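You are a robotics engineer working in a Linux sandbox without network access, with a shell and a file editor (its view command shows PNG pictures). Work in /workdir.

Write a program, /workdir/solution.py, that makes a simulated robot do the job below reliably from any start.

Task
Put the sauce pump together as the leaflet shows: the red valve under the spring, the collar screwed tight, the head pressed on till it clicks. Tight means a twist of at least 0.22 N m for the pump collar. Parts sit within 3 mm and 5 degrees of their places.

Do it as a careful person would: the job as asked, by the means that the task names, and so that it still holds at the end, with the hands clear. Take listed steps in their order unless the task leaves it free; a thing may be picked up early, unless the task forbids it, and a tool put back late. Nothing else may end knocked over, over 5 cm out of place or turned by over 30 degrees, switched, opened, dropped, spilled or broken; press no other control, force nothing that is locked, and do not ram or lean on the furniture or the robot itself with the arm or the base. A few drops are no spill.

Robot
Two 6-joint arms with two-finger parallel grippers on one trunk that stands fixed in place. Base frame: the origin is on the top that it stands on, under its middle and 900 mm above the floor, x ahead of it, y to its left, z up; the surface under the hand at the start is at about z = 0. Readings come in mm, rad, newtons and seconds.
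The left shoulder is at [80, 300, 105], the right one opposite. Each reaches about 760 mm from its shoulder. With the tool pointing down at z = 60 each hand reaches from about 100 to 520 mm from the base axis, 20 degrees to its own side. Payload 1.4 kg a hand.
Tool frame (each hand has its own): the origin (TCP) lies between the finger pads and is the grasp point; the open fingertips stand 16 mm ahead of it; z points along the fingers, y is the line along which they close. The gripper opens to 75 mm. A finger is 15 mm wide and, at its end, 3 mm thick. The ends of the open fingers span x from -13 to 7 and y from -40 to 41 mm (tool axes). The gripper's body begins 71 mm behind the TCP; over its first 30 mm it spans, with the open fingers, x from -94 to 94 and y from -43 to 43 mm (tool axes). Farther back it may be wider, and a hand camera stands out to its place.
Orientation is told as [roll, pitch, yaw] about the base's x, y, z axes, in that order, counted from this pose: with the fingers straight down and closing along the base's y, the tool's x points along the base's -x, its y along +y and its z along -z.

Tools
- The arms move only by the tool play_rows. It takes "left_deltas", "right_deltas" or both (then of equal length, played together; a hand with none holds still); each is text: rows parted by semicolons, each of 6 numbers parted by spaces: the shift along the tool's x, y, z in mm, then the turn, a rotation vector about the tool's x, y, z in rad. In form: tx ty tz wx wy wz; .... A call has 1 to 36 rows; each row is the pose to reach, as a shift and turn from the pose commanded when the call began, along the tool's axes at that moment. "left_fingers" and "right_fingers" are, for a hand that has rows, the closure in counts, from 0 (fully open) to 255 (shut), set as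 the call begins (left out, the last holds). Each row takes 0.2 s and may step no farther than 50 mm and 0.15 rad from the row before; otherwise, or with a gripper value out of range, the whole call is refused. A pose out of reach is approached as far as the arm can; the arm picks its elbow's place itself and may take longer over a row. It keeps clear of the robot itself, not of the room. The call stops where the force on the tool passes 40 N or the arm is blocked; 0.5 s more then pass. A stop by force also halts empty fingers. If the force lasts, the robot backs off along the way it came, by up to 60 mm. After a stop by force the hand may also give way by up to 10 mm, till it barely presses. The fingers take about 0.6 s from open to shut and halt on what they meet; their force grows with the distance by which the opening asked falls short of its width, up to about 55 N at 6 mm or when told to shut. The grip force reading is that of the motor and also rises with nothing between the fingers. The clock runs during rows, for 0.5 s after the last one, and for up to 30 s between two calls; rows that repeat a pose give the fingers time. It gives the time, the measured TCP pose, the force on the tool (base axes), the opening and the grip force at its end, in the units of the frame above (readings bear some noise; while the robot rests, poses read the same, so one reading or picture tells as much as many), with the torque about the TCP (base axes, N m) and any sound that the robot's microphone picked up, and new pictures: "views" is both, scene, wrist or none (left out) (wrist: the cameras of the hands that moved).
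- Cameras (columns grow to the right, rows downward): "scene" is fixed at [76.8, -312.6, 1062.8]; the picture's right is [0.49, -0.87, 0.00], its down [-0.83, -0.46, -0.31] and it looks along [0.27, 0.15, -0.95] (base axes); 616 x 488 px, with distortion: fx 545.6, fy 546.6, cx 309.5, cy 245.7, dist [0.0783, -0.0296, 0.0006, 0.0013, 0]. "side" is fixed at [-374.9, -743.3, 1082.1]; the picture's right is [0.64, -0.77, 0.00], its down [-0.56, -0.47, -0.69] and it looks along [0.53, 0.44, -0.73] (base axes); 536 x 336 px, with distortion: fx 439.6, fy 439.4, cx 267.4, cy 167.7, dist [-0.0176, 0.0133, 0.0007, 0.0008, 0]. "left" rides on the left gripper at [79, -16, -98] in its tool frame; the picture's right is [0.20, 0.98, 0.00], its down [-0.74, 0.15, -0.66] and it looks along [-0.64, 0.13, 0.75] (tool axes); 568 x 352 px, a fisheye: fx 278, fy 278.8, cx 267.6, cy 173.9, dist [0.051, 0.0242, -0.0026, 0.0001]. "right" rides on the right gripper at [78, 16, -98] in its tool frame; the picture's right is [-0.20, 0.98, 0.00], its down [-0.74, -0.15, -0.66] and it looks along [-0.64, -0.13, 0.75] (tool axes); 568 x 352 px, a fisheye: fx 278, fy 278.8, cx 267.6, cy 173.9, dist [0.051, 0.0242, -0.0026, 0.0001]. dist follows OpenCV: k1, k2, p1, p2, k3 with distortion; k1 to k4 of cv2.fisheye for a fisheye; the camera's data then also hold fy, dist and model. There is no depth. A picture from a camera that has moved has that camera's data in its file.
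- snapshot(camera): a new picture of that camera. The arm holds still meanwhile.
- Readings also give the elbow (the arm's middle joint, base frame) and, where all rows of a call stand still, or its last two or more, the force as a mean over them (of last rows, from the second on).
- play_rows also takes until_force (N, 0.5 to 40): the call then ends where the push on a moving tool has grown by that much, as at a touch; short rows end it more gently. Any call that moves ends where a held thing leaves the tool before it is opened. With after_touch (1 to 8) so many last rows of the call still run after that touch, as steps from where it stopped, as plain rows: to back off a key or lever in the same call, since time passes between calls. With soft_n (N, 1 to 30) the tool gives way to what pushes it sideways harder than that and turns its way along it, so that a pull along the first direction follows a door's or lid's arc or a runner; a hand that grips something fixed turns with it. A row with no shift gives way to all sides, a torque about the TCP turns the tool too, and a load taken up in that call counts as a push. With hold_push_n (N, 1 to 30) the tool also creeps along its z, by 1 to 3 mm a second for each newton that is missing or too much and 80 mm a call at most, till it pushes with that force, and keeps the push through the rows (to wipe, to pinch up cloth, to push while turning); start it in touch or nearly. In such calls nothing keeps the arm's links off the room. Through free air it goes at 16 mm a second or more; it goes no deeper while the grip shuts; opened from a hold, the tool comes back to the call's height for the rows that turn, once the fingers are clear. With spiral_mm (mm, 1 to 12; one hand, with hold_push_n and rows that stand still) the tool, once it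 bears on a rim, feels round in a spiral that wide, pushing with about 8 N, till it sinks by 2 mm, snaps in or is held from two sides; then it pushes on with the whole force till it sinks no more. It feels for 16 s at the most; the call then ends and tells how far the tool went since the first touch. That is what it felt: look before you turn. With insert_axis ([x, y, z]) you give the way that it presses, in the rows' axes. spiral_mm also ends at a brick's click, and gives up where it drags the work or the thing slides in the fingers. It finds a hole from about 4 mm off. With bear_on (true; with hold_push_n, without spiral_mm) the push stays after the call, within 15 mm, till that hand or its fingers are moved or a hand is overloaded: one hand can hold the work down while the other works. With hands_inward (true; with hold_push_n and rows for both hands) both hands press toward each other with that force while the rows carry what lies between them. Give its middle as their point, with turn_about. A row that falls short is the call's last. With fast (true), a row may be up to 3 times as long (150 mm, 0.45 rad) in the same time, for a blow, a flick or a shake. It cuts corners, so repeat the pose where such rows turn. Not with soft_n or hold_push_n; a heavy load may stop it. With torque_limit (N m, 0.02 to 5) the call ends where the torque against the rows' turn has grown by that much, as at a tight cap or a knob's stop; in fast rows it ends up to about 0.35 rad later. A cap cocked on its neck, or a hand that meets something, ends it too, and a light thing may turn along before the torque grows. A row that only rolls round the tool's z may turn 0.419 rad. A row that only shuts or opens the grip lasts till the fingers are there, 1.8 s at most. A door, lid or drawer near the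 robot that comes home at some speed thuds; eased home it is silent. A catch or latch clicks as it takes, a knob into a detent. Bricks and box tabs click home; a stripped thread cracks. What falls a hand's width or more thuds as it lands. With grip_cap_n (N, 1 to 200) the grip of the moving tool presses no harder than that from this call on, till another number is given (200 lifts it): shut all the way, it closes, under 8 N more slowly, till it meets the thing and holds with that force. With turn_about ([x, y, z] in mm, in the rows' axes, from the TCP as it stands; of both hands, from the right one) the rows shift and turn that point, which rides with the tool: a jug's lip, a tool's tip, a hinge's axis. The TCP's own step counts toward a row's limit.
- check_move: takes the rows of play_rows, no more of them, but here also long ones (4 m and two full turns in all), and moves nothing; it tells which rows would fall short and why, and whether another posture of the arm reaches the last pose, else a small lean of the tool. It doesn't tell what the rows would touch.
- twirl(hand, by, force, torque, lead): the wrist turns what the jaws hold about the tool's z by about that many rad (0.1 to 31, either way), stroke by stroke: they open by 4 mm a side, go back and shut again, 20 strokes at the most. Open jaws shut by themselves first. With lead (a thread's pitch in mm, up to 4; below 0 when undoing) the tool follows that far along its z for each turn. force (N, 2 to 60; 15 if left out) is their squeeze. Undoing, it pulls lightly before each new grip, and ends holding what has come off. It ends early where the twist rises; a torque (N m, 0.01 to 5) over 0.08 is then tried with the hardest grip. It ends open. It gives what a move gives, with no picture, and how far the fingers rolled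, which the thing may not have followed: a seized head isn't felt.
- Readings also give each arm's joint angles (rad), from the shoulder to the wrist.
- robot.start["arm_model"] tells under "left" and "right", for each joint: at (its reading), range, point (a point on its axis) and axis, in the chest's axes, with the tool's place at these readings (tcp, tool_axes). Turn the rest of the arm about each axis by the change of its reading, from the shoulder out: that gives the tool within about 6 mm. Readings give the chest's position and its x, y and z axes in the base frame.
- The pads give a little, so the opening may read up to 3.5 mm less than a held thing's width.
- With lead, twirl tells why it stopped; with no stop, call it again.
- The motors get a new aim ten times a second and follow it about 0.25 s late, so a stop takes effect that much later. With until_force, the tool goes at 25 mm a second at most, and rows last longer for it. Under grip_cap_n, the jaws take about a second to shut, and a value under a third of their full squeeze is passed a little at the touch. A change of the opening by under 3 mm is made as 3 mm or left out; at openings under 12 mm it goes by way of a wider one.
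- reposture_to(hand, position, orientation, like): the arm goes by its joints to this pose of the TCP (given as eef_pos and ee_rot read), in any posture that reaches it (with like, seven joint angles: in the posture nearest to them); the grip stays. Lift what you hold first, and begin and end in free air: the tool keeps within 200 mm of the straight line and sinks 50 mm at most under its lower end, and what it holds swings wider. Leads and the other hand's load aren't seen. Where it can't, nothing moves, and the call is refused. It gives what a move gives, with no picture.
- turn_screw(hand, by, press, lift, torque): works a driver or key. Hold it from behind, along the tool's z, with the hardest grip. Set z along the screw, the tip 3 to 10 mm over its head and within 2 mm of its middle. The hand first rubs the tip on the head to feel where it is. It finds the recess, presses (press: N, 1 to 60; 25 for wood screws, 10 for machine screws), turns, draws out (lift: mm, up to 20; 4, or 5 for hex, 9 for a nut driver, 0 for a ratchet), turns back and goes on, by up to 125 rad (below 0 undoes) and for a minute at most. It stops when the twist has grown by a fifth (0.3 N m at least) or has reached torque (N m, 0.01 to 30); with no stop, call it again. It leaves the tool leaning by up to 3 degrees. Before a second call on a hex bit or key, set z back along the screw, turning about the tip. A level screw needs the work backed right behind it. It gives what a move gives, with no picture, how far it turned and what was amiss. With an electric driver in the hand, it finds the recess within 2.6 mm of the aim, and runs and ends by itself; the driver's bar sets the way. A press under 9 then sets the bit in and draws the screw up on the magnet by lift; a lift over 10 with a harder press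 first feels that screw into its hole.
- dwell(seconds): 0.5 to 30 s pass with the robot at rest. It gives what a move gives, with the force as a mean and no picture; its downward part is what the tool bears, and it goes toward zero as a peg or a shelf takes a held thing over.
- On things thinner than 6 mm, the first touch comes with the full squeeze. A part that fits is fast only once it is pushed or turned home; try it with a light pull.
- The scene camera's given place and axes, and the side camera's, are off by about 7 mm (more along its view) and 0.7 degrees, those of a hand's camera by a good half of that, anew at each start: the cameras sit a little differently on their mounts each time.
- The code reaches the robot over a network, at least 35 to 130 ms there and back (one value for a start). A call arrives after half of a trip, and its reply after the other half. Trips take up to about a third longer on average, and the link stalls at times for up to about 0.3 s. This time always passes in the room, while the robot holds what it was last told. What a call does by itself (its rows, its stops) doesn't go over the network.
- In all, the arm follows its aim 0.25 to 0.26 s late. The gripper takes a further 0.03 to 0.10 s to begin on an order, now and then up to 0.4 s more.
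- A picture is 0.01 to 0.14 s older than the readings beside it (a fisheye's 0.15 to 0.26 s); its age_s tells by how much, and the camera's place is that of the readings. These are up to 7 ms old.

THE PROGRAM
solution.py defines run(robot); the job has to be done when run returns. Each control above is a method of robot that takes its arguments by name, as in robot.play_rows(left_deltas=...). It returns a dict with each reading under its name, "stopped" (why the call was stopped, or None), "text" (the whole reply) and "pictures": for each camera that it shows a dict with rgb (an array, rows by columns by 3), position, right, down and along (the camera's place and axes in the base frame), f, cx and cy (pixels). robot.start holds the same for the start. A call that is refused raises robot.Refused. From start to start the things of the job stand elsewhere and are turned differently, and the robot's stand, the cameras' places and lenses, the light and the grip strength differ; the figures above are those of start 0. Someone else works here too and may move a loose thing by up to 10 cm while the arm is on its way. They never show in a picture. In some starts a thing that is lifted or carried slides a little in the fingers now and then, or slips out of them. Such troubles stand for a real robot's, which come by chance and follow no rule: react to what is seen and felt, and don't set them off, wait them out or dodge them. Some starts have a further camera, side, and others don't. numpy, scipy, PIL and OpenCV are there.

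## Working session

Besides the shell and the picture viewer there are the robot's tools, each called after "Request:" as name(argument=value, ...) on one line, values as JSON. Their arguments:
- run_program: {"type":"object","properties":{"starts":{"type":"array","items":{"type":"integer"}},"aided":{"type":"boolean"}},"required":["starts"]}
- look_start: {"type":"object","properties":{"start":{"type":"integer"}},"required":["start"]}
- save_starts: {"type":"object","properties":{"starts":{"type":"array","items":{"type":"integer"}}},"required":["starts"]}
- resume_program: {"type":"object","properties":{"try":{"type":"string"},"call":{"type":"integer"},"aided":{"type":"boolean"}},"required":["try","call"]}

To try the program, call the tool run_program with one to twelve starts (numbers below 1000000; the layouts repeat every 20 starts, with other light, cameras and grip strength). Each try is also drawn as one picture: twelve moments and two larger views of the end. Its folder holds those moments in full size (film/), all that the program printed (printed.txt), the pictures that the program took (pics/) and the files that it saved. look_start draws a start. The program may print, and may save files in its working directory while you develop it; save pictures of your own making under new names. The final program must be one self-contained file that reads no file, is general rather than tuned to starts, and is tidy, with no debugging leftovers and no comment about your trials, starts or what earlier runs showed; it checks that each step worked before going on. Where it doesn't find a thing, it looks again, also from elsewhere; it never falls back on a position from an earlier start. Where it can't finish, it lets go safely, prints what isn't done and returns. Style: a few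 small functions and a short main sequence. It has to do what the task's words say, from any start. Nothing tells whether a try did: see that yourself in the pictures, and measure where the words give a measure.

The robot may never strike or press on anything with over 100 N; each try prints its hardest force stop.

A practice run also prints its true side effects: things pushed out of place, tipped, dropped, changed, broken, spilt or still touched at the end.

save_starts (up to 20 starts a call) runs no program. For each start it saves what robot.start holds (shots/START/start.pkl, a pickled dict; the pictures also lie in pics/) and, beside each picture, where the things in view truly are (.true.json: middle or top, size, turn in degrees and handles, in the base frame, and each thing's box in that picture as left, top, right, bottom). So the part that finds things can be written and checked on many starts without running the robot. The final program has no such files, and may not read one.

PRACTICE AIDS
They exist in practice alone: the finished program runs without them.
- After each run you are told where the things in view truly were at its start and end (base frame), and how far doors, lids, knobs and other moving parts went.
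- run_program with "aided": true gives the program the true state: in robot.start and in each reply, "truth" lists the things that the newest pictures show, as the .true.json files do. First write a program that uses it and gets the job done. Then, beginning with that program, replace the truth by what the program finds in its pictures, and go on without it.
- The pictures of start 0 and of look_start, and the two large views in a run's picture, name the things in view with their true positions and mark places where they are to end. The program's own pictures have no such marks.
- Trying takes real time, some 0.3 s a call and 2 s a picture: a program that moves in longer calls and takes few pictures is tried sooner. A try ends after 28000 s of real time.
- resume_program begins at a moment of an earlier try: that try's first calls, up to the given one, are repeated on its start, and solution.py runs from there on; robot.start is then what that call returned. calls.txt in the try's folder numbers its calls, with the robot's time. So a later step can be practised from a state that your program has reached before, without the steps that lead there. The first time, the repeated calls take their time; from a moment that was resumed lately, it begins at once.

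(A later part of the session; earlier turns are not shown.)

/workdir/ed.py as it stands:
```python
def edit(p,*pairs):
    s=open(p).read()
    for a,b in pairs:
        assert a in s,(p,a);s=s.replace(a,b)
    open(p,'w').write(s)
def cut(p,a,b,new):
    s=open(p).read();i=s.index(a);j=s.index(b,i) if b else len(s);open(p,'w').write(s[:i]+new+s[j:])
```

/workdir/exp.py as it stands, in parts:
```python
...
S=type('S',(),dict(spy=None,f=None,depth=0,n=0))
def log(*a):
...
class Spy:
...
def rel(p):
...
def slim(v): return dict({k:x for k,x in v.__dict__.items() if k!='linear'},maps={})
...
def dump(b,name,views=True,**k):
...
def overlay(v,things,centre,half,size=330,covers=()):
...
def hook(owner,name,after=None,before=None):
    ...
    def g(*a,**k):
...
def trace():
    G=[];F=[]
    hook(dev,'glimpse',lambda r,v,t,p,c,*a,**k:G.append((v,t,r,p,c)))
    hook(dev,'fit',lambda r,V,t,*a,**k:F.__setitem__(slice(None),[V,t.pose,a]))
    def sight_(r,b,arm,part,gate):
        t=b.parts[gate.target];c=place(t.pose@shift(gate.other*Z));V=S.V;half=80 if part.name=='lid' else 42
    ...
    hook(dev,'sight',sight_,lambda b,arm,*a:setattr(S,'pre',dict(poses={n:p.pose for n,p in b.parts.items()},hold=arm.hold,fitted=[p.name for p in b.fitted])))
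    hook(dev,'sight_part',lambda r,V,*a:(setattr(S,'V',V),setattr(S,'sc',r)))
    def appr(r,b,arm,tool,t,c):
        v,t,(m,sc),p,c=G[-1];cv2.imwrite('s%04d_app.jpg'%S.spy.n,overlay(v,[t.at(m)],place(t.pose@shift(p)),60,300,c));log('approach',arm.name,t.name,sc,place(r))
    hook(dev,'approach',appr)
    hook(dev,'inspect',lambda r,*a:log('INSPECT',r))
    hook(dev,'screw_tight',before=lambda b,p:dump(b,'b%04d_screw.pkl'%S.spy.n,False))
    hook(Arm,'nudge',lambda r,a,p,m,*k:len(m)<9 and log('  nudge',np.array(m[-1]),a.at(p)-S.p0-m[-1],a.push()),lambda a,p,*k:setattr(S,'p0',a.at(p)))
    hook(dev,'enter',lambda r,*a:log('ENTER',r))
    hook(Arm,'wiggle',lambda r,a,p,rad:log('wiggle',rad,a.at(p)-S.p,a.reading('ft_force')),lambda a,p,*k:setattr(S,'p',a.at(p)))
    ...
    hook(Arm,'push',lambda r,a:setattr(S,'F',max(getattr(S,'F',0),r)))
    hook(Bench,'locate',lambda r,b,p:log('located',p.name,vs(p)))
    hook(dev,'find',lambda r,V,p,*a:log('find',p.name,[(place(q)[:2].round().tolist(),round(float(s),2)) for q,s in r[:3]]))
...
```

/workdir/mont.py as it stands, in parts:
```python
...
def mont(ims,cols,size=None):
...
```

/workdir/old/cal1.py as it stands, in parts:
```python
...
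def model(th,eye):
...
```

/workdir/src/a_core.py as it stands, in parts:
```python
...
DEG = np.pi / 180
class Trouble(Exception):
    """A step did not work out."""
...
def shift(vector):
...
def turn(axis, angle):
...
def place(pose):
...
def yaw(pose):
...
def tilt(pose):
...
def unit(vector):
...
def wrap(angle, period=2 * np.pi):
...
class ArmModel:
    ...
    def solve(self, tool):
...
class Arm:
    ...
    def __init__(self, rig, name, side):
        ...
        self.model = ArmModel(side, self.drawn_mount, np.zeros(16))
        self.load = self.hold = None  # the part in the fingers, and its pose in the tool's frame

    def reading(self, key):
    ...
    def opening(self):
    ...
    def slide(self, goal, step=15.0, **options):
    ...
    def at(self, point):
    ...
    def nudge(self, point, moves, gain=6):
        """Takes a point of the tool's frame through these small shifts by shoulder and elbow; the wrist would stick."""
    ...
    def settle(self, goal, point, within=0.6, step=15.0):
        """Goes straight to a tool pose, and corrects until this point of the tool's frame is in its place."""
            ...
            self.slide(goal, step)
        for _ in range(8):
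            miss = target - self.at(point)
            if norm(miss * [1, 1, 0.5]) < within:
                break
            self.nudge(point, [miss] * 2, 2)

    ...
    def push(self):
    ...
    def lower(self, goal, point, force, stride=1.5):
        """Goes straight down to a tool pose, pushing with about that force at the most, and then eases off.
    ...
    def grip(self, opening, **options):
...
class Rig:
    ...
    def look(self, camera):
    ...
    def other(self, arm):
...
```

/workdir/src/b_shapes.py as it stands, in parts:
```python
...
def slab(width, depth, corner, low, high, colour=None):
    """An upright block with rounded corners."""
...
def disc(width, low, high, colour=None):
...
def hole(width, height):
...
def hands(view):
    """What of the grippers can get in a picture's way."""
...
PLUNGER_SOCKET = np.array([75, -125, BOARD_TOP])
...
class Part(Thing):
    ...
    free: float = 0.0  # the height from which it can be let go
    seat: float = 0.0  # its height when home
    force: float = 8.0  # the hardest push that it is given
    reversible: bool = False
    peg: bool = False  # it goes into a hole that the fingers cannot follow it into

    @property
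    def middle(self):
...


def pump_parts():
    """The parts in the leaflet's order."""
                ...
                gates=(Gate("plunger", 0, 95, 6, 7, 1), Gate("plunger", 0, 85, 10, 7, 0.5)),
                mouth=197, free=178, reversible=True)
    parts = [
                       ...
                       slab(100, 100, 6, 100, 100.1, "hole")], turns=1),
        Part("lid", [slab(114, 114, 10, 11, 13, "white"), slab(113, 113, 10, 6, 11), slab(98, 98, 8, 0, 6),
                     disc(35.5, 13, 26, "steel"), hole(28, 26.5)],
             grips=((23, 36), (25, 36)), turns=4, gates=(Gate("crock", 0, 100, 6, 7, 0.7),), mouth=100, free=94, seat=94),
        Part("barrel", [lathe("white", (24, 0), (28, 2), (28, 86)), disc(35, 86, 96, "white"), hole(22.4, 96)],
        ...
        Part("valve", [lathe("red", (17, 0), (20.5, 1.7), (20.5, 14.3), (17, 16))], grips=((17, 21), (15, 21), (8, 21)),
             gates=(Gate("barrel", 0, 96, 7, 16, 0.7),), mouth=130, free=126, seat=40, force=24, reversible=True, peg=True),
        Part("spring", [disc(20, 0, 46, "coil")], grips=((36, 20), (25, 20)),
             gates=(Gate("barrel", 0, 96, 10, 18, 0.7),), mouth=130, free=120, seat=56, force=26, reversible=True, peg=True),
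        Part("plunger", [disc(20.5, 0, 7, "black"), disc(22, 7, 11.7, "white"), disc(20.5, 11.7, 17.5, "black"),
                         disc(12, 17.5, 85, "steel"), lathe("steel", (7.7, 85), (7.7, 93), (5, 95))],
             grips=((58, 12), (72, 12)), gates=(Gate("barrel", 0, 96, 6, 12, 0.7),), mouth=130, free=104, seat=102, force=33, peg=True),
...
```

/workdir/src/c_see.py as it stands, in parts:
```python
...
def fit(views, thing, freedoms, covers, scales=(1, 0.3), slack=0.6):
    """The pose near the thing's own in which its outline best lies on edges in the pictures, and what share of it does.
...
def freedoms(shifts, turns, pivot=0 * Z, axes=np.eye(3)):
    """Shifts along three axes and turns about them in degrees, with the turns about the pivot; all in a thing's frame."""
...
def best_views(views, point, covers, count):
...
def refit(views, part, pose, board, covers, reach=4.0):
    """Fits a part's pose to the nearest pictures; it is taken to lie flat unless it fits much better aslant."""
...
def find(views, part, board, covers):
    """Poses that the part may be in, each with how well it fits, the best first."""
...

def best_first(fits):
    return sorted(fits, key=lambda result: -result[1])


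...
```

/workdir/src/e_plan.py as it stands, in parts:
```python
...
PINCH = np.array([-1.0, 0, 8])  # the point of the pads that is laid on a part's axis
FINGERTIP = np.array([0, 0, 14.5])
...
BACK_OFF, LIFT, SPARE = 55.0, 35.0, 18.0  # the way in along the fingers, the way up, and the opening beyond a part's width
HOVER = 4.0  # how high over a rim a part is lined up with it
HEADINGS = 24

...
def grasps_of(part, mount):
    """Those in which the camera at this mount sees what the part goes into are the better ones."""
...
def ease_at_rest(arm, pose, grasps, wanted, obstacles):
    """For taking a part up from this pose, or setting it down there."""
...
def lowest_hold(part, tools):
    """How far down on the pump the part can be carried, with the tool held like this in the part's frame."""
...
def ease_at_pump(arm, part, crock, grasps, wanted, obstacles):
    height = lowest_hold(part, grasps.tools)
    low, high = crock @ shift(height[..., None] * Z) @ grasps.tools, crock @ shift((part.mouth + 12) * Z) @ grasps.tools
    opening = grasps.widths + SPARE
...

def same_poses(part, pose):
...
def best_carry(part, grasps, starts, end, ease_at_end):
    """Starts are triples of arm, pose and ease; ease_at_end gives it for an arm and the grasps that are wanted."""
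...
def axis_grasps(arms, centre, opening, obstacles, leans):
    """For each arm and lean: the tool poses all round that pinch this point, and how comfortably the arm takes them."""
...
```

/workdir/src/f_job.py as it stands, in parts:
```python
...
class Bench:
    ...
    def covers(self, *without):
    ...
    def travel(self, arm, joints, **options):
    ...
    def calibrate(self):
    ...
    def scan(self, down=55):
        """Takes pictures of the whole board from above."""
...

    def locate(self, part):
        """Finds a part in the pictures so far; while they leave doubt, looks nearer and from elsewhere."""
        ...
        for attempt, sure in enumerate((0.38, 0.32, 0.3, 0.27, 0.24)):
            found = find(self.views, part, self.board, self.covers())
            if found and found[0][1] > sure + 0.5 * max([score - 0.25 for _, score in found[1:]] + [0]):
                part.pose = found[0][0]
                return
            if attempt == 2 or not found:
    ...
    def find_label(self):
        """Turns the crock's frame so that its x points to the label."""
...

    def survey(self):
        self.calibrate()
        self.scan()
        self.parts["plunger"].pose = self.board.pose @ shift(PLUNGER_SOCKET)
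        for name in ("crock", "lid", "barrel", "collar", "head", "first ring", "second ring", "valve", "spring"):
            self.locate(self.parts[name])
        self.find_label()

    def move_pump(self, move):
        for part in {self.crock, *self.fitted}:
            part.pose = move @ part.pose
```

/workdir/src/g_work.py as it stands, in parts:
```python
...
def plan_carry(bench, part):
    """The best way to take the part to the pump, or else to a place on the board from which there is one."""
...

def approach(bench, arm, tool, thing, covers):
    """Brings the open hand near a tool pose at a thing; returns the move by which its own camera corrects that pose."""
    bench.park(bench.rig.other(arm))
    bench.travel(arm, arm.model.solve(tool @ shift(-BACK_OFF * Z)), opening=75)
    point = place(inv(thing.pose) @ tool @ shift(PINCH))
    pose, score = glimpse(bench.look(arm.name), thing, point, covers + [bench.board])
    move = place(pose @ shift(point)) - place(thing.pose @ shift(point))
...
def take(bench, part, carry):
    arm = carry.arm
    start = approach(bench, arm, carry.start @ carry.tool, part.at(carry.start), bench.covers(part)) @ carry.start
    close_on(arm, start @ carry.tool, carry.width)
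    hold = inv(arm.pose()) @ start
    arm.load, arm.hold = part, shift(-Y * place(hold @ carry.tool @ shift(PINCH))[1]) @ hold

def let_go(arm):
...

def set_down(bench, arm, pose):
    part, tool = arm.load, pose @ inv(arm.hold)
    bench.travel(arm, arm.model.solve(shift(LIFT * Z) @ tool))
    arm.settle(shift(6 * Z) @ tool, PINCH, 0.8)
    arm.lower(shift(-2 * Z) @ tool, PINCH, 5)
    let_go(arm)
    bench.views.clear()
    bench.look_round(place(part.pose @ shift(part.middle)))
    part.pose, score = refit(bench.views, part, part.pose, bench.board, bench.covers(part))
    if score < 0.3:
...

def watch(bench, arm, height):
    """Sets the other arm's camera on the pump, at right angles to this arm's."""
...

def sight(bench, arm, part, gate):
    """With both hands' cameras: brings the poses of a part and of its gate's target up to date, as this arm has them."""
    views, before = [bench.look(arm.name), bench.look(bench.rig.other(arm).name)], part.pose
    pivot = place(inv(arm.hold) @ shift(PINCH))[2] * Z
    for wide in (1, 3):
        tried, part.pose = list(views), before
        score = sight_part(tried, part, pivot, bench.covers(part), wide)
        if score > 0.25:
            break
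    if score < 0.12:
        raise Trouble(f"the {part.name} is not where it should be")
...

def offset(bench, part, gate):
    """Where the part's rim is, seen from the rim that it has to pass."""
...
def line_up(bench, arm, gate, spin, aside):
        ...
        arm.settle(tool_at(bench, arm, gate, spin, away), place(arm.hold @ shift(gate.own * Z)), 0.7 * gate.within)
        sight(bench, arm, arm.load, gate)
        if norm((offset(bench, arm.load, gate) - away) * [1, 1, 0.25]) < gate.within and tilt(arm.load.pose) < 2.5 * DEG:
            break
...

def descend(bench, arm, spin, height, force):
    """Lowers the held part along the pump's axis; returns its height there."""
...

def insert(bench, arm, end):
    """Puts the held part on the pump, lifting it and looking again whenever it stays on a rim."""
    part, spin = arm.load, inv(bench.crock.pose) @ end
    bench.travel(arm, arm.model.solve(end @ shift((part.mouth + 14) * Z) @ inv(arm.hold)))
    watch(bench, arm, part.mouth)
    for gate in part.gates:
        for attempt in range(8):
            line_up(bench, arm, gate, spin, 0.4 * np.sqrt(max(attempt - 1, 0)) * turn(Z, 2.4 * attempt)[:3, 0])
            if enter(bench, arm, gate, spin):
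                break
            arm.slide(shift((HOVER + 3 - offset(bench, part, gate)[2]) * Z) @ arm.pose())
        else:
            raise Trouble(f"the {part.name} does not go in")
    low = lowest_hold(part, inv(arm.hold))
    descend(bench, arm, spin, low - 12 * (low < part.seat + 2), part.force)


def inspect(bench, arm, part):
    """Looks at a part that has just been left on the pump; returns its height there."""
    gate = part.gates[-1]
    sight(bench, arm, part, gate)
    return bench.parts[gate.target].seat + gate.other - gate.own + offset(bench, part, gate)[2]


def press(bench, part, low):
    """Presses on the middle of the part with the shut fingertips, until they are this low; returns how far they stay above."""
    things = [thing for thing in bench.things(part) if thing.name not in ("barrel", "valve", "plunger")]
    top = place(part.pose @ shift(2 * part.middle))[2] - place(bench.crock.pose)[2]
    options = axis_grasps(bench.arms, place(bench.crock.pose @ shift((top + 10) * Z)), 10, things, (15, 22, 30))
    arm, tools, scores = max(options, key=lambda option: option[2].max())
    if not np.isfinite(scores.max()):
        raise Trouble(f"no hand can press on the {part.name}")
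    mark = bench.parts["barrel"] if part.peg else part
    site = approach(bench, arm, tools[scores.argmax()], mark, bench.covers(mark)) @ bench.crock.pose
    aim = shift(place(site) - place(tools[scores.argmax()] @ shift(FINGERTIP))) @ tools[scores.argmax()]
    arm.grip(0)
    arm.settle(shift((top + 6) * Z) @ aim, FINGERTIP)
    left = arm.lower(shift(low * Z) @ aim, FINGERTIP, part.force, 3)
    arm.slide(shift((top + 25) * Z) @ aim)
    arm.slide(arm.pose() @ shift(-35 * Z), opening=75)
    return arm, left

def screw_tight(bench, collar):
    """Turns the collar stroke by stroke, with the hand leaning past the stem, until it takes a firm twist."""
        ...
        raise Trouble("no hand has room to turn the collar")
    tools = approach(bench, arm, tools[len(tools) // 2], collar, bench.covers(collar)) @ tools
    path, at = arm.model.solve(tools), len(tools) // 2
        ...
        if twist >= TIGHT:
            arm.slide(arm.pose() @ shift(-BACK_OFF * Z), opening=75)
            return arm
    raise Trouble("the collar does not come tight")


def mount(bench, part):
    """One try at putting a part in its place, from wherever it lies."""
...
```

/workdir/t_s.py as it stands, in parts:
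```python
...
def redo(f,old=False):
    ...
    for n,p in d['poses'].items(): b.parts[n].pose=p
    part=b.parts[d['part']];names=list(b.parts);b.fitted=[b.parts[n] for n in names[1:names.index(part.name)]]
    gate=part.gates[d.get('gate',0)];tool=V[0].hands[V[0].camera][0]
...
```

```bash
cd /workdir && cat > /tmp/p.py <<'E'
from ed import *
edit('src/a_core.py',
('''        for _ in range(8):
            miss = target - self.at(point)
            if norm(miss * [1, 1, 0.5]) < within:
                break
            self.nudge(point, [miss] * 2, 2)''','''        for call in range(8):
            miss = target - self.at(point)
            if norm(miss * [1, 1, 0.5]) < within * (1 + call / 12):
                break
            self.nudge(point, [miss] * 2, 2 * (norm(miss) > 3))'''),
('''        self.load = self.hold = None  # the part in the fingers, and its pose in the tool's frame''',
'''        self.load = self.hold = self.source = None  # the part in the fingers, its pose in the tool's frame, where it was'''))
edit('src/b_shapes.py',
('''    seat: float = 0.0  # its height when home
''','''    seat: float = 0.0  # its height when home
    spare: float = 2.0  # how much higher it may be left
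'''),
('''[slab(114, 114, 10, 11, 13, "white"), slab(113, 113, 10, 6, 11), slab(98, 98, 8, 0, 6),
                     disc(35.5, 13, 26, "steel"), hole(28, 26.5)]''','''[slab(114, 114, 10, 9, 11, "white"), slab(113, 113, 10, 6, 9), slab(98, 98, 8, 0, 6),
                     disc(35.5, 11, 26, "steel"), hole(28, 26.5)]'''),
('''mouth=100, free=94, seat=94),''','''mouth=100, free=94, seat=94, spare=3),'''),
('''seat=40, force=24,''','''seat=40, spare=70, force=24,'''),
('''seat=56, force=26,''','''seat=56, spare=24, force=26,'''),
('''[disc(20.5, 0, 7, "black"), disc(22, 7, 11.7, "white"), disc(20.5, 11.7, 17.5, "black"),
''','''[disc(20.5, 0, 17.5, "black"), disc(22, 7, 11.7, "white"),
'''),
('''mouth=197, free=178, reversible=True)''','''mouth=197, free=178, spare=3, reversible=True)'''))
edit('src/e_plan.py',('HOVER = 4.0','HOVER = 5.0'),('''(part.mouth + 12) * Z''','''(part.mouth + ARRIVAL) * Z'''),
('''HEADINGS = 24''','''ARRIVAL = 16.0  # how high over the pump a part is brought before it is looked at
HEADINGS = 24'''))
cut('src/f_job.py','    def survey(self)',None,'''    def survey(self):
        self.calibrate()
        self.scan()
        self.parts["plunger"].pose = self.board.pose @ shift(PLUNGER_SOCKET)
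        for name in ("crock", "lid", "barrel", "collar", "head", "first ring", "second ring", "valve", "spring"):
            self.locate(self.parts[name])
        self.find_label()

    def survey_again(self):
        """Takes new pictures, and looks for all that is no longer where it was."""
        self.views.clear()
        self.scan()
        moved = []
        for part in [self.crock] + [part for part in self.covers(self.crock) if not self.on_pump(part)]:
            pose, score = refit(self.views, part, part.pose, self.board, self.covers(part))
            if score < 0.3:
                moved.append(part)
            elif part is self.crock:
                self.move_pump(pose @ inv(part.pose))
            else:
                part.pose = pose
        riders = {part: inv(self.crock.pose) @ part.pose for part in self.covers() if self.on_pump(part)}
        for part in moved + list(riders) * (self.crock in moved):
            part.pose = None
        if self.crock in moved:
            self.locate(self.crock)
            self.find_label()
            for part, local in riders.items():
                part.pose = self.crock.pose @ local
        for part in self.parts.values():
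            if part.pose is None:
                self.locate(part)

    def on_pump(self, part):
        local = inv(self.crock.pose) @ part.pose
        return norm(local[:2, 3]) < 7 and abs(local[2, 2]) > 0.95 and part.seat - 15 < self.height(part) < part.mouth - 2.5

    def height(self, part):
        """Of the part's lower end, counted from the crock's underside."""
        return min((inv(self.crock.pose) @ pose)[2, 3] for pose in same_poses(part, part.pose))

    def move_pump(self, move):
        for part in {self.crock, *self.fitted}:
            part.pose = move @ part.pose
''')
p='src/g_work.py'
edit(p,('''    arm.load, arm.hold = part, shift(''','''    arm.load, arm.source, arm.hold = part, start, shift('''))
cut(p,'def set_down','def watch','''def set_down(bench, arm, pose):
    tool = pose @ inv(arm.hold)
    bench.travel(arm, arm.model.solve(shift(LIFT * Z) @ tool))
    arm.settle(shift(12 * Z) @ tool, PINCH, 0.8)
    arm.lower(shift(-3 * Z) @ tool, PINCH, 5)
    let_go(arm)


''')
cut(p,'def sight(bench','def offset','''def sight(bench, arm, part, target, height):
    """With both hands' cameras: brings the poses of a part and of a target on the pump up to date, as this arm has them."""
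    views, before = [bench.look(arm.name), bench.look(bench.rig.other(arm).name)], part.pose
    pivot = place(inv(arm.hold) @ shift(PINCH))[2] * Z
    for wide in (1, 3):
        tried, part.pose = list(views), before
        score = sight_part(tried, part, pivot, bench.covers(part), wide)
        if score > 0.25:
            break
    else:
        part.pose = before
        raise Trouble(f"the {part.name} is not where it should be")
    if arm.load:
        arm.hold = inv(arm.pose()) @ part.pose
    if target is not bench.crock or bench.height(part) > part.mouth + 2:  # a lid that is down hides the crock
        sight_target(bench, tried, target, height * Z)


def sight_gate(bench, arm, gate):
    sight(bench, arm, arm.load, bench.parts[gate.target], gate.other)


''')
edit(p,('''        sight(bench, arm, arm.load, gate)
''','''        sight_gate(bench, arm, gate)
'''),('''    sight(bench, arm, part, gate)
    return offset(bench, part, gate)[2] < -0.5''','''    sight_gate(bench, arm, gate)
    return offset(bench, part, gate)[2] < -0.5'''),
('''if score > 0.25:
            break
    else:''','''if score > 0.26 - 0.02 * wide:
            break
    else:'''))
cut(p,'def descend','def screw_tight','''def insert(bench, arm, end):
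    """Leads the held part through its gates, lifting it and looking again whenever it stays on a rim."""
    part, spin = arm.load, inv(bench.crock.pose) @ end
    bench.travel(arm, arm.model.solve(end @ shift((part.mouth + ARRIVAL) * Z) @ inv(arm.hold)))
    watch(bench, arm, part.mouth)
    sight_gate(bench, arm, part.gates[0])
    for gate in part.gates:
        for attempt in range(8):
            line_up(bench, arm, gate, spin, 0.4 * np.sqrt(max(attempt - 1, 0)) * turn(Z, 2.4 * attempt)[:3, 0])
            if enter(bench, arm, gate, spin):
                break
            arm.slide(shift((HOVER + 3 - offset(bench, part, gate)[2]) * Z) @ arm.pose())
        else:
            raise Trouble(f"the {part.name} does not go in")


def push_down(bench, arm, end):
    """Takes the held part down the pump as far as the fingers can, leaves it there and looks how it sits."""
    part, low = arm.load, lowest_hold(arm.load, inv(arm.hold))
    goal = end @ shift((low - 12 * (low < part.seat + 5)) * Z)
    goal = shift((place(part.pose) - place(goal)) * [1, 1, 0]) @ goal
    arm.lower(goal @ inv(arm.hold), place(arm.hold), part.force, 3)
    let_go(arm)
    if part.name not in SUNK:
        inspect(bench, arm, part)


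def inspect(bench, arm, part):
    """Finds how a part sits on the pump."""
    watch(bench, arm, part.seat + 2 * part.middle[2])
    sight(bench, arm, part, bench.parts["crock" if part.name == "lid" else "lid"], 11)


def bring(bench, part):
    """Puts a loose part on the pump, or else lays it where that can be done from."""
    carry, to_pump = plan_carry(bench, part)
    take(bench, part, carry)
    carry.arm.slide(shift(LIFT * Z) @ carry.arm.pose(), 8)
    if to_pump:
        spin = inv(bench.crock.pose) @ carry.end
        insert(bench, carry.arm, carry.end)
        push_down(bench, carry.arm, bench.crock.pose @ spin)
    else:
        set_down(bench, carry.arm, carry.end)
        bench.survey_again()


def push_again(bench, part):
    """Takes a new hold of a part that is on the pump but not home."""
    grasps, things, crock = grasps_of(part, bench.arms[0].model.mount), bench.things(part), bench.crock.pose
    start = part.pose if part.turns < 24 else crock @ shift(bench.height(part) * Z)
    end = crock @ turn(Z, yaw(inv(crock) @ start) - wrap(yaw(inv(crock) @ start), 2 * np.pi / part.turns))
    deep = np.isfinite(grasps.merits) & (lowest_hold(part, grasps.tools) < part.seat + 3)
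    carry = best_carry(replace(part, turns=1), grasps, [(arm, start, ease_at_rest(arm, start, grasps, deep, things)) for arm in bench.arms],
                       end, lambda arm, wanted: ease_at_pump(arm, part, end, grasps, wanted, things))
    if not np.isfinite(carry.score):
        raise Trouble(f"no hand can push the {part.name} home")
    take(bench, part, carry)
    push_down(bench, carry.arm, end)


def press(bench, part):
    """Presses the part into the barrel with the shut fingertips."""
    lid, size = bench.parts["lid"], 2 * part.middle[2]
    things, clear = [thing for thing in bench.things(part) if thing.name not in ("barrel", "valve")], part.mouth + size + 5
    options = axis_grasps(bench.arms, place(bench.crock.pose @ shift((clear + 6) * Z)), 10, things, (15, 22, 30))
    arm, tools, scores = max(options, key=lambda option: option[2].max())
    if not np.isfinite(scores.max()):
        raise Trouble(f"no hand can press on the {part.name}")
    tool = tools[scores.argmax()]
    bench.move_pump(approach(bench, arm, tool, lid, bench.covers(lid), 20 * Z))
    aim, low = shift(place(bench.crock.pose) - place(tool @ shift(FINGERTIP))) @ tool, part.mouth - 6
    arm.grip(0)
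    arm.settle(shift(clear * Z) @ aim, FINGERTIP)
    left = arm.lower(shift(low * Z) @ aim, FINGERTIP, part.force, 3)
    part.pose = bench.crock.pose @ shift((low + left - 2 - size) * Z)
    arm.slide(shift(clear * Z) @ aim)
    arm.slide(arm.pose() @ shift(-35 * Z), opening=75)


''')
cut(p,'def mount',None,'''def is_home(bench, part):
    local = inv(bench.crock.pose) @ part.pose
    level = abs(local[2, 2]) > np.cos(4 * DEG) or part.name == "plunger"
    return bench.height(part) < part.seat + part.spare and level and (part.turns > 1 or abs(yaw(local)) < 3 * DEG)


def free_hands(bench):
    """Leaves what a hand holds on the pump if it is there, or else where it came from."""
    for arm in bench.arms:
        if arm.load and not bench.on_pump(arm.load):
            arm.slide(shift(LIFT * Z) @ arm.pose())
            set_down(bench, arm, arm.source)
        elif arm.load or arm.opening() < 70:
            let_go(arm)


def mount(bench, part):
    """Gets a part into its place, and looks afresh whenever something goes wrong on the way."""
    troubled = False
    for _ in range(10):
        try:
            if troubled:
                free_hands(bench)
                bench.survey_again()
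            troubled, tight = False, part.name != "collar"
            if not bench.on_pump(part):
                bring(bench, part)
            elif part.name in SUNK:
                press(bench, part)
            elif part.name == "collar" and bench.height(part) < part.free:
                inspect(bench, screw_tight(bench, part), part)
                tight = True
            else:
                push_again(bench, part)
            if bench.on_pump(part) and is_home(bench, part) and tight:
                part.pose = bench.crock.pose @ shift(part.seat * Z)
                bench.fitted.append(part)
                return
        except Trouble as trouble:
            print(f"Looking again, as {trouble}.")
            troubled = True
    raise Trouble(f"the {part.name} would not go into its place")
''')
edit(p,('''def approach(bench, arm, tool, thing, covers):
    """Brings the open hand near a tool pose at a thing; returns the move by which its own camera corrects that pose."""''',
'''def approach(bench, arm, tool, thing, covers, point):
    """Brings the open hand near a tool pose; returns the move by which its own camera corrects a point of a thing."""'''),
('''    point = place(inv(thing.pose) @ tool @ shift(PINCH))
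''',''),
('''part.at(carry.start), bench.covers(part)) @ carry.start''','''part.at(carry.start), bench.covers(part),
                     place(carry.tool @ shift(PINCH))) @ carry.start'''),
('''collar, bench.covers(collar)) @ tools''','''collar, bench.covers(collar), collar.middle) @ tools'''),
('''    pivot = place(inv(arm.hold) @ shift(PINCH))[2] * Z
''','''    pivot = place(inv(arm.hold) @ shift(PINCH))[2] * Z if arm.load else max(part.middle[2], bench.parts["lid"].mouth + 25 - part.seat) * Z
'''),
('''            arm.slide(arm.pose() @ shift(-BACK_OFF * Z), opening=75)
            return arm''','''            arm.slide(arm.pose() @ shift(-BACK_OFF * Z), opening=75)
            collar.pose = bench.crock.pose @ shift((collar.seat + 1) * Z)
            return arm'''))
edit('src/b_shapes.py',('''def pump_parts():''','''SUNK = ("valve", "spring")  # these are pressed out of sight, and the plunger takes them home


def pump_parts():'''))
E
PYTHONPATH=. python /tmp/p.py && python -c "import dev" && grep -n "def watch" -A10 src/g_work.py
```

```text
72:def watch(bench, arm, height):
73-    """Sets the other arm's camera on the pump, at right angles to this arm's."""
74-    target, other = place(bench.crock.pose @ shift(height * Z)), bench.rig.other(arm)
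75-    side = np.cross(Z, place(arm.pose() @ arm.model.mount) - target)
76-    side *= np.sign(side @ (place(other.model.links(other.joints())[0]) - target))
77-    if not bench.take_post(other, target, 22 if height > 150 else 32, 170, side):
78-        raise Trouble("the other hand cannot watch the pump")
79-
80-
81-def sight_part(views, part, pivot, covers, wide):
82-    """Finds a part in two pictures, of which the second is made to agree with the first; returns how well it fits."""
```

```bash
cd /workdir && cat > /tmp/p.py <<'E'
from ed import *
p='src/g_work.py'
edit(p,('''if arm.load else max(part.middle[2], bench.parts["lid"].mouth + 25 - part.seat) * Z''','''if arm.load else part.grips[0][0] * Z'''),
('part.seat + 2 * part.middle[2])','part.seat + part.grips[0][0])'),
('''                bench.survey_again()
            troubled,''','''                bench.survey_again(part)
            troubled,'''),
('''        bench.survey_again()
''','''        bench.survey_again(part)
'''))
cut('src/f_job.py','    def survey_again','    def on_pump','''    def survey_again(self, handled):
        """Takes new pictures, and looks for the part that was handled last and for all that is no longer where it was."""
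        riders = {part: inv(self.crock.pose) @ part.pose for part in self.covers()
                  if part in self.fitted or part.name in SUNK and self.on_pump(part)}
        if handled not in riders:
            handled.pose = None
        self.views.clear()
        self.scan()
        for part in [part for part in self.covers() if part not in riders]:
            pose, score = refit(self.views, part, part.pose, self.board, self.covers(part))
            part.pose = pose if score > 0.3 else None
        if self.crock.pose is None:
            for part in riders:
                part.pose = None
            self.locate(self.crock)
            self.find_label()
        for part, local in riders.items():
            part.pose = self.crock.pose @ local
        for part in self.parts.values():
            if part.pose is None:
                self.locate(part, part is handled)

''')
edit('src/f_job.py',('''    def locate(self, part):''','''    def locate(self, part, handled=False):'''),
('''            found = find(self.views, part, self.board, self.covers())
''','''            found = find(self.views, part, self.board, self.covers())
            if handled:
                found = best_first(found + [find_on_pump(self.views, part, self.crock, self.covers())])
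'''))
edit('src/c_see.py',('''def best_first(''','''def find_on_pump(views, part, crock, covers):
    """The pose on the pump's axis in which a part fits best, and how well."""
    near = best_views(views, place(crock.pose @ shift((part.mouth + 8) * Z)), covers, 5)
    loose = freedoms((2, 2, 4), (4, 4, 10 * (part.turns < 24)), part.middle)
    heights = np.arange(part.mouth, part.seat - 7 if part.name not in SUNK else part.mouth - part.middle[2], -8)
    return best_first([fit(near, part.at(crock.pose @ shift(height * Z)), loose, covers) for height in heights])[0]


def best_first('''))
cut('exp.py','    def sight_(r','    hook(dev,\'sight_part\'','''    def sight_(r,b,arm,part,t,h):
        c=place(t.pose@shift(h*Z));V=S.V;half=80 if part.name=='lid' else 42 if arm.load else 70
        gate=min(part.gates,key=lambda g:(g.target!=t.name,abs(g.other-h)));m=c+5*Z if arm.load else (c+place(part.pose@shift(part.grips[0][0]*Z)))/2
        cv2.imwrite('s%04d_%s.jpg'%(S.spy.n,part.name.replace(' ','')),mont([overlay(v,[part,t],m,half,300,b.covers(part,t)) for v in V],2))
        l=[unit(place(v.pose)-c) for v in V];p=shift(gate.own*Z)
        log('sight',t.name,'%.2f %.2f/%.2f'%(S.sc,G[-2][2][1],G[-1][2][1]),'at',offset(b,part,gate) if arm.load else place(inv(b.crock.pose)@part.pose),'t%.1f'%(tilt(part.pose)/DEG),'y%.1f'%(yaw(inv(b.crock.pose)@part.pose)/DEG) if part.turns<24 else '','dp',place(part.pose@p)-place(S.pre['poses'][part.name]@p),'dt',c-place(S.pre['poses'][t.name]@shift(h*Z)),'a%.0f'%(np.arccos(unit(l[0][:2])@unit(l[1][:2]))/DEG),rel(part))
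    def presight(b,arm,part,t,h): S.pre=dict(poses={n:p.pose for n,p in b.parts.items()},hold=arm.hold,fitted=[p.name for p in b.fitted],part=part.name,target=t.name,h=h,held=bool(arm.load));S.b=b
    hook(dev,'sight',sight_,presight)
    hook(dev,'sight_part',before=lambda *a:pickle.dump(dict(S.pre,views=[slim(v) for v in S.b.views[-2:]]),open('s%04d.pkl'%S.spy.n,'wb')))
''')
edit('exp.py',("def appr(r,b,arm,tool,t,c):","def appr(r,b,arm,tool,t,c,p):"),
("    hook(dev,'inspect',lambda r,*a:log('INSPECT',r))\n","""    for n in('bring','press','push_again','free_hands','set_down'): hook(dev,n,before=lambda b,*a,n=n:(log(n.upper()),n in('press','push_again') and dump(b,'b%04d_%s.pkl'%(S.spy.n,n),False)))
    hook(Bench,'survey_again',before=lambda b,p:log('SURVEY'))
    hook(dev,'refit',lambda r,V,p,*a:S.depth<3 and S.spy.n>150 and log('refit',p.name,r[1]))
"""),
("""    hook(Arm,'nudge',lambda r,a,p,m,*k:len(m)<9 and log('  nudge',np.array(m[-1]),a.at(p)-S.p0-m[-1],a.push()),lambda a,p,*k:setattr(S,'p0',a.at(p)))
""","""    def twist(r,rig,c,**k):
        if 'torque_limit' in k:
            a=rig.arms['left' if 'left_deltas' in k else 'right'];log('twist',a.reading('torque').round(2).tolist(),'yaw %.0f z %.1f'%(yaw(a.pose())/DEG,a.at(PINCH)[2]),a.reading('ft_force'))
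    hook(Rig,'call',twist)
"""),
("lambda r,b,p:log('located'","lambda r,b,p,*a:log('located'"))
cut('t_s.py',"    part=b.parts[d['part']]","hook(dev","""    part=b.parts[d['part']];b.fitted=[b.parts[n] for n in d['fitted']];t=b.parts[d['target']];h=d['h']
    gate=min(part.gates,key=lambda g:(g.target!=t.name,abs(g.other-h)));tool=V[0].hands[V[0].camera][0]
    arm=type('A',(),dict(name=0,hold=d.get('hold',inv(tool)@part.pose),load=d['held'],pose=lambda s:tool))()
    b.look=lambda n:V[n];b.rig=type('R',(),dict(other=lambda s,a:type('A',(),dict(name=1))))()
    pre=part.pose;t0=time.time()
    try: dev.sight(b,arm,part,t,h)
    except Trouble as e: print(e)
    c=place(t.pose@shift(h*Z));m=c+5*Z if arm.load else (c+place(part.pose@shift(part.grips[0][0]*Z)))/2
    print(f,part.name,'%.2f'%S.sc,'at',offset(b,part,gate) if arm.load else place(inv(b.crock.pose)@part.pose),'t%.1f'%(tilt(part.pose)/DEG),'dp',place(part.pose)-place(pre),'dt',c-place(d['poses'][t.name]@shift(h*Z)),'tt%.1f'%(tilt(t.pose)/DEG),'%.1fs'%(time.time()-t0))
    return mont([overlay(v,[part,t],m,80 if part.name=='lid' else 42 if arm.load else 70,300,b.covers(part,t)) for v in S.V],2)
""")
E
PYTHONPATH=. python /tmp/p.py && python -c "import exp" && cp old/drive.py solution.py
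```

```text
(no output)
```

Request:
run_program(starts=[66,78,79], aided=true)

```text
start 66: the program ran to its end; ended at 1183 s after 538 calls; force stops 0; side effects: none; picture: runs/037_start66/film.png
truly, at the start (base frame, mm): sauce crock middle [395.0, -165.0, 62.0], turned 13.0 degrees; crock lid middle [288.0, -9.0, 25.0], turned 91.0 degrees; pump barrel middle [386.0, -1.0, 60.0], turned -67.0 degrees; foot valve middle [451.0, -43.0, 20.0], turned 90.0 degrees; return spring middle [243.0, -307.0, 35.0], turned 166.0 degrees; pump plunger middle [410.0, -295.0, 60.0], turned -90.0 degrees; portion ring middle [457.0, -352.0, 18.0], turned -88.0 degrees; portion ring middle [235.0, -369.0, 18.0], turned 18.0 degrees; pump collar middle [300.0, -355.0, 25.0], turned 33.0 degrees; pump head middle [305.0, -457.0, 24.0], turned 10.0 degrees; cup of grounds middle [370.0, 330.0, 33.0], turned -90.0 degrees; roasted bean jar middle [410.0, 200.0, 50.0], turned -90.0 degrees; pump drying board middle [335.0, -170.0, 14.0], turned -90.0 degrees; probe thermometer middle [249.0, 293.0, 9.0], turned -100.0 degrees; print key middle [593.0, -310.0, 79.0], slid to -0.0 (shut 0.0, open 3.0); label printer middle [610.0, -270.0, 51.0], turned -90.0 degrees
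truly, at the end (base frame, mm): sauce crock middle [397.0, -165.0, 62.0], turned 13.0 degrees; crock lid middle [397.0, -165.0, 119.0], turned 14.0 degrees; pump barrel middle [397.0, -165.0, 94.0], turned -131.0 degrees; foot valve middle [397.0, -164.0, 146.0], turned 104.0 degrees; return spring middle [244.0, -307.0, 35.0], turned 166.0 degrees; pump plunger middle [411.0, -295.0, 60.0], turned -90.0 degrees; portion ring middle [458.0, -352.0, 18.0], turned -88.0 degrees; portion ring middle [236.0, -369.0, 18.0], turned 18.0 degrees; pump collar middle [301.0, -355.0, 25.0], turned 33.0 degrees; pump head middle [306.0, -457.0, 24.0], turned 10.0 degrees; pump drying board middle [336.0, -170.0, 14.0], turned -90.0 degrees; teal t-shirt middle [98.0, 584.0, 32.0], its own corners (two of the hem, then the upper outer ends) [[19.0, 579.0, 1.0], [91.0, 589.0, 1.0], [148.0, 486.0, 1.0], [43.0, 661.0, 1.0]], the middle of its top edge [182.0, 562.0, 5.0], 20% lying open; print key middle [593.0, -310.0, 79.0], slid to -0.0 (shut 0.0, open 3.0); bench brush middle [250.0, 520.0, 7.0], turned -82.0 degrees; label printer middle [610.0, -270.0, 51.0], turned -90.0 degrees; label printer cover middle [661.0, -270.0, 91.0], turned to -0.0 degrees (shut 0.0, open 95.0)
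truly, parts that move: print key slides from 0 (shut) to 3 (open) mm: -0 at the start, -0 to -0 on the way, -0 at the end; label printer cover turns from 0 (shut) to 95 (open) degrees: -0 at the start, -0 to -0 on the way, -0 at the end; grinder crank turns from 0 (shut) to 360 (open) degrees: -0 at the start, -0 to -0 on the way, -0 at the end; sealer jaw turns from -24 (shut) to 0 (open) degrees: -24 at the start, -24 to -24 on the way, -24 at the end
Looking again, as the valve is not where it should be.
Looking again, as the crock is nowhere to be seen.
OOPS ['g_work 302 mount', 'f_job 138 survey_again', 'f_job 158 on_pump', '_linalg 663 inv', '_linalg 261 _assert_stacked_square'] numpy.linalg.LinAlgError: 0-dimensional array given. Array must be at least two-dimensional

start 78: the program ran to its end; ended at 1910 s after 658 calls; force stops 0; side effects: none; picture: runs/037_start78/film.png
truly, at the start (base frame, mm): sauce crock middle [255.0, 120.0, 62.0], turned 24.0 degrees; crock lid middle [279.0, 394.0, 25.0], turned 12.0 degrees; pump barrel middle [446.0, 143.0, 60.0], turned -99.0 degrees; foot valve middle [453.0, 94.0, 20.0], turned 148.0 degrees; return spring middle [343.0, -84.0, 35.0], turned -62.0 degrees; pump plunger middle [412.0, -1.0, 60.0], turned -89.0 degrees; portion ring middle [447.0, -182.0, 18.0], turned 33.0 degrees; portion ring middle [306.0, -147.0, 18.0], turned 45.0 degrees; pump collar middle [373.0, 204.0, 25.0], turned 14.0 degrees; pump head middle [262.0, -96.0, 24.0], turned -93.0 degrees; sample pouch middle [320.0, -380.0, 6.0]; pump drying board middle [335.0, 123.0, 14.0], turned -89.0 degrees; roasted bean jar middle [410.0, 500.0, 50.0], turned -90.0 degrees; sauce pump leaflet middle [619.0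, 347.0, 133.0], turned -88.0 degrees; sealer jaw middle [640.0, -301.0, 160.0], turned to -24.0 degrees (shut -24.0, open 0.0); sample pouch middle [320.0, -495.0, 6.0]
truly, at the end (base frame, mm): sauce crock middle [264.0, 119.0, 62.0], turned 18.0 degrees; crock lid middle [281.0, -31.0, 41.0], turned -164.0 degrees; pump barrel middle [285.0, -45.0, 61.0], turned -168.0 degrees; foot valve middle [453.0, 94.0, 20.0], turned 148.0 degrees; return spring middle [344.0, -84.0, 35.0], turned -62.0 degrees; pump plunger middle [412.0, -1.0, 60.0], turned -89.0 degrees; portion ring middle [448.0, -182.0, 18.0], turned 33.0 degrees; portion ring middle [306.0, -148.0, 18.0], turned 45.0 degrees; pump collar middle [373.0, 204.0, 25.0], turned 14.0 degrees; pump head middle [261.0, -97.0, 24.0], turned -98.0 degrees; pump drying board middle [336.0, 123.0, 14.0], turned -89.0 degrees; sauce pump leaflet middle [619.0, 347.0, 133.0], turned -88.0 degrees; roasted bean jar middle [410.0, 500.0, 50.0], turned -90.0 degrees; print key middle [593.0, -10.0, 79.0], slid to -0.0 (shut 0.0, open 3.0); label printer middle [610.0, 30.0, 51.0], turned -90.0 degrees; label printer cover middle [661.0, 30.0, 91.0], turned to -0.0 degrees (shut 0.0, open 95.0)
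truly, parts that move: sealer jaw turns from -24 (shut) to 0 (open) degrees: -24 at the start, -24 to -24 on the way, -24 at the end; print key slides from 0 (shut) to 3 (open) mm: -0 at the start, -0 to -0 on the way, -0 at the end; label printer cover turns from 0 (shut) to 95 (open) degrees: -0 at the start, -0 to -0 on the way, -0 at the end; sealer timer dial turns from 0 (shut) to 100 (open) degrees: 0 at the start, 0 to 0 on the way, 0 at the end; grinder crank turns from 0 (shut) to 360 (open) degrees: -0 at the start, -0 to -0 on the way, -0 at the end
Looking again, as the barrel is not where it should be.
Looking again, as the barrel is nowhere to be seen.
Looking again, as the barrel is nowhere to be seen.
Looking again, as the barrel is nowhere to be seen.
OOPS ['File "solution 7 run', 'g_work 320 mount'] dev.Trouble: the barrel would not go into its place

start 79: the program ran to its end; ended at 624 s after 388 calls; force stops 0; side effects: none; picture: runs/037_start79/film.png
truly, at the start (base frame, mm): sauce crock middle [261.0, 34.0, 62.0], turned 159.0 degrees; crock lid middle [227.0, 350.0, 25.0], turned 97.0 degrees; pump barrel middle [408.0, -53.0, 60.0], turned 53.0 degrees; foot valve middle [346.0, 413.0, 20.0], turned 134.0 degrees; return spring middle [472.0, -138.0, 35.0], turned 82.0 degrees; pump plunger middle [426.0, 1.0, 60.0], turned -91.0 degrees; portion ring middle [449.0, 122.0, 18.0], turned -78.0 degrees; portion ring middle [461.0, 50.0, 18.0], turned 28.0 degrees; pump collar middle [329.0, 236.0, 25.0], turned 94.0 degrees; pump head middle [287.0, -92.0, 24.0], turned 74.0 degrees; sample pouch middle [320.0, -380.0, 6.0]; pump drying board middle [353.0, 127.0, 14.0], turned -91.0 degrees; roasted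 bean jar middle [410.0, 500.0, 50.0], turned -90.0 degrees; sauce pump leaflet middle [637.0, 325.0, 133.0], turned -91.0 degrees; sealer jaw middle [640.0, -301.0, 160.0], turned to -24.0 degrees (shut -24.0, open 0.0); sample pouch middle [320.0, -495.0, 6.0]
truly, at the end (base frame, mm): sauce crock middle [262.0, 32.0, 62.0], turned 160.0 degrees; crock lid middle [262.0, 31.0, 119.0], turned 70.0 degrees; pump barrel middle [263.0, 31.0, 97.0], turned 34.0 degrees; foot valve middle [346.0, 412.0, 20.0], turned 134.0 degrees; return spring middle [472.0, -138.0, 35.0], turned 82.0 degrees; pump plunger middle [427.0, 0.0, 60.0], turned -91.0 degrees; portion ring middle [449.0, 121.0, 18.0], turned -78.0 degrees; portion ring middle [462.0, 50.0, 18.0], turned 28.0 degrees; pump collar middle [329.0, 236.0, 25.0], turned 94.0 degrees; pump head middle [288.0, -92.0, 24.0], turned 74.0 degrees; pump drying board middle [353.0, 126.0, 14.0], turned -91.0 degrees; print key middle [593.0, -10.0, 79.0], slid to -0.0 (shut 0.0, open 3.0); sample pouch middle [320.0, -380.0, 6.0]; label printer middle [610.0, 30.0, 51.0], turned -90.0 degrees; label printer cover middle [661.0, 30.0, 91.0], turned to -0.0 degrees (shut 0.0, open 95.0)
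truly, parts that move: sealer jaw turns from -24 (shut) to 0 (open) degrees: -24 at the start, -24 to -24 on the way, -24 at the end; print key slides from 0 (shut) to 3 (open) mm: -0 at the start, -0 to -0 on the way, -0 at the end; label printer cover turns from 0 (shut) to 95 (open) degrees: -0 at the start, -0 to -0 on the way, -0 at the end; sealer timer dial turns from 0 (shut) to 100 (open) degrees: 0 at the start, 0 to 0 on the way, 0 at the end
OOPS ['File "solution 7 run', 'g_work 320 mount'] dev.Trouble: the barrel would not go into its place
```

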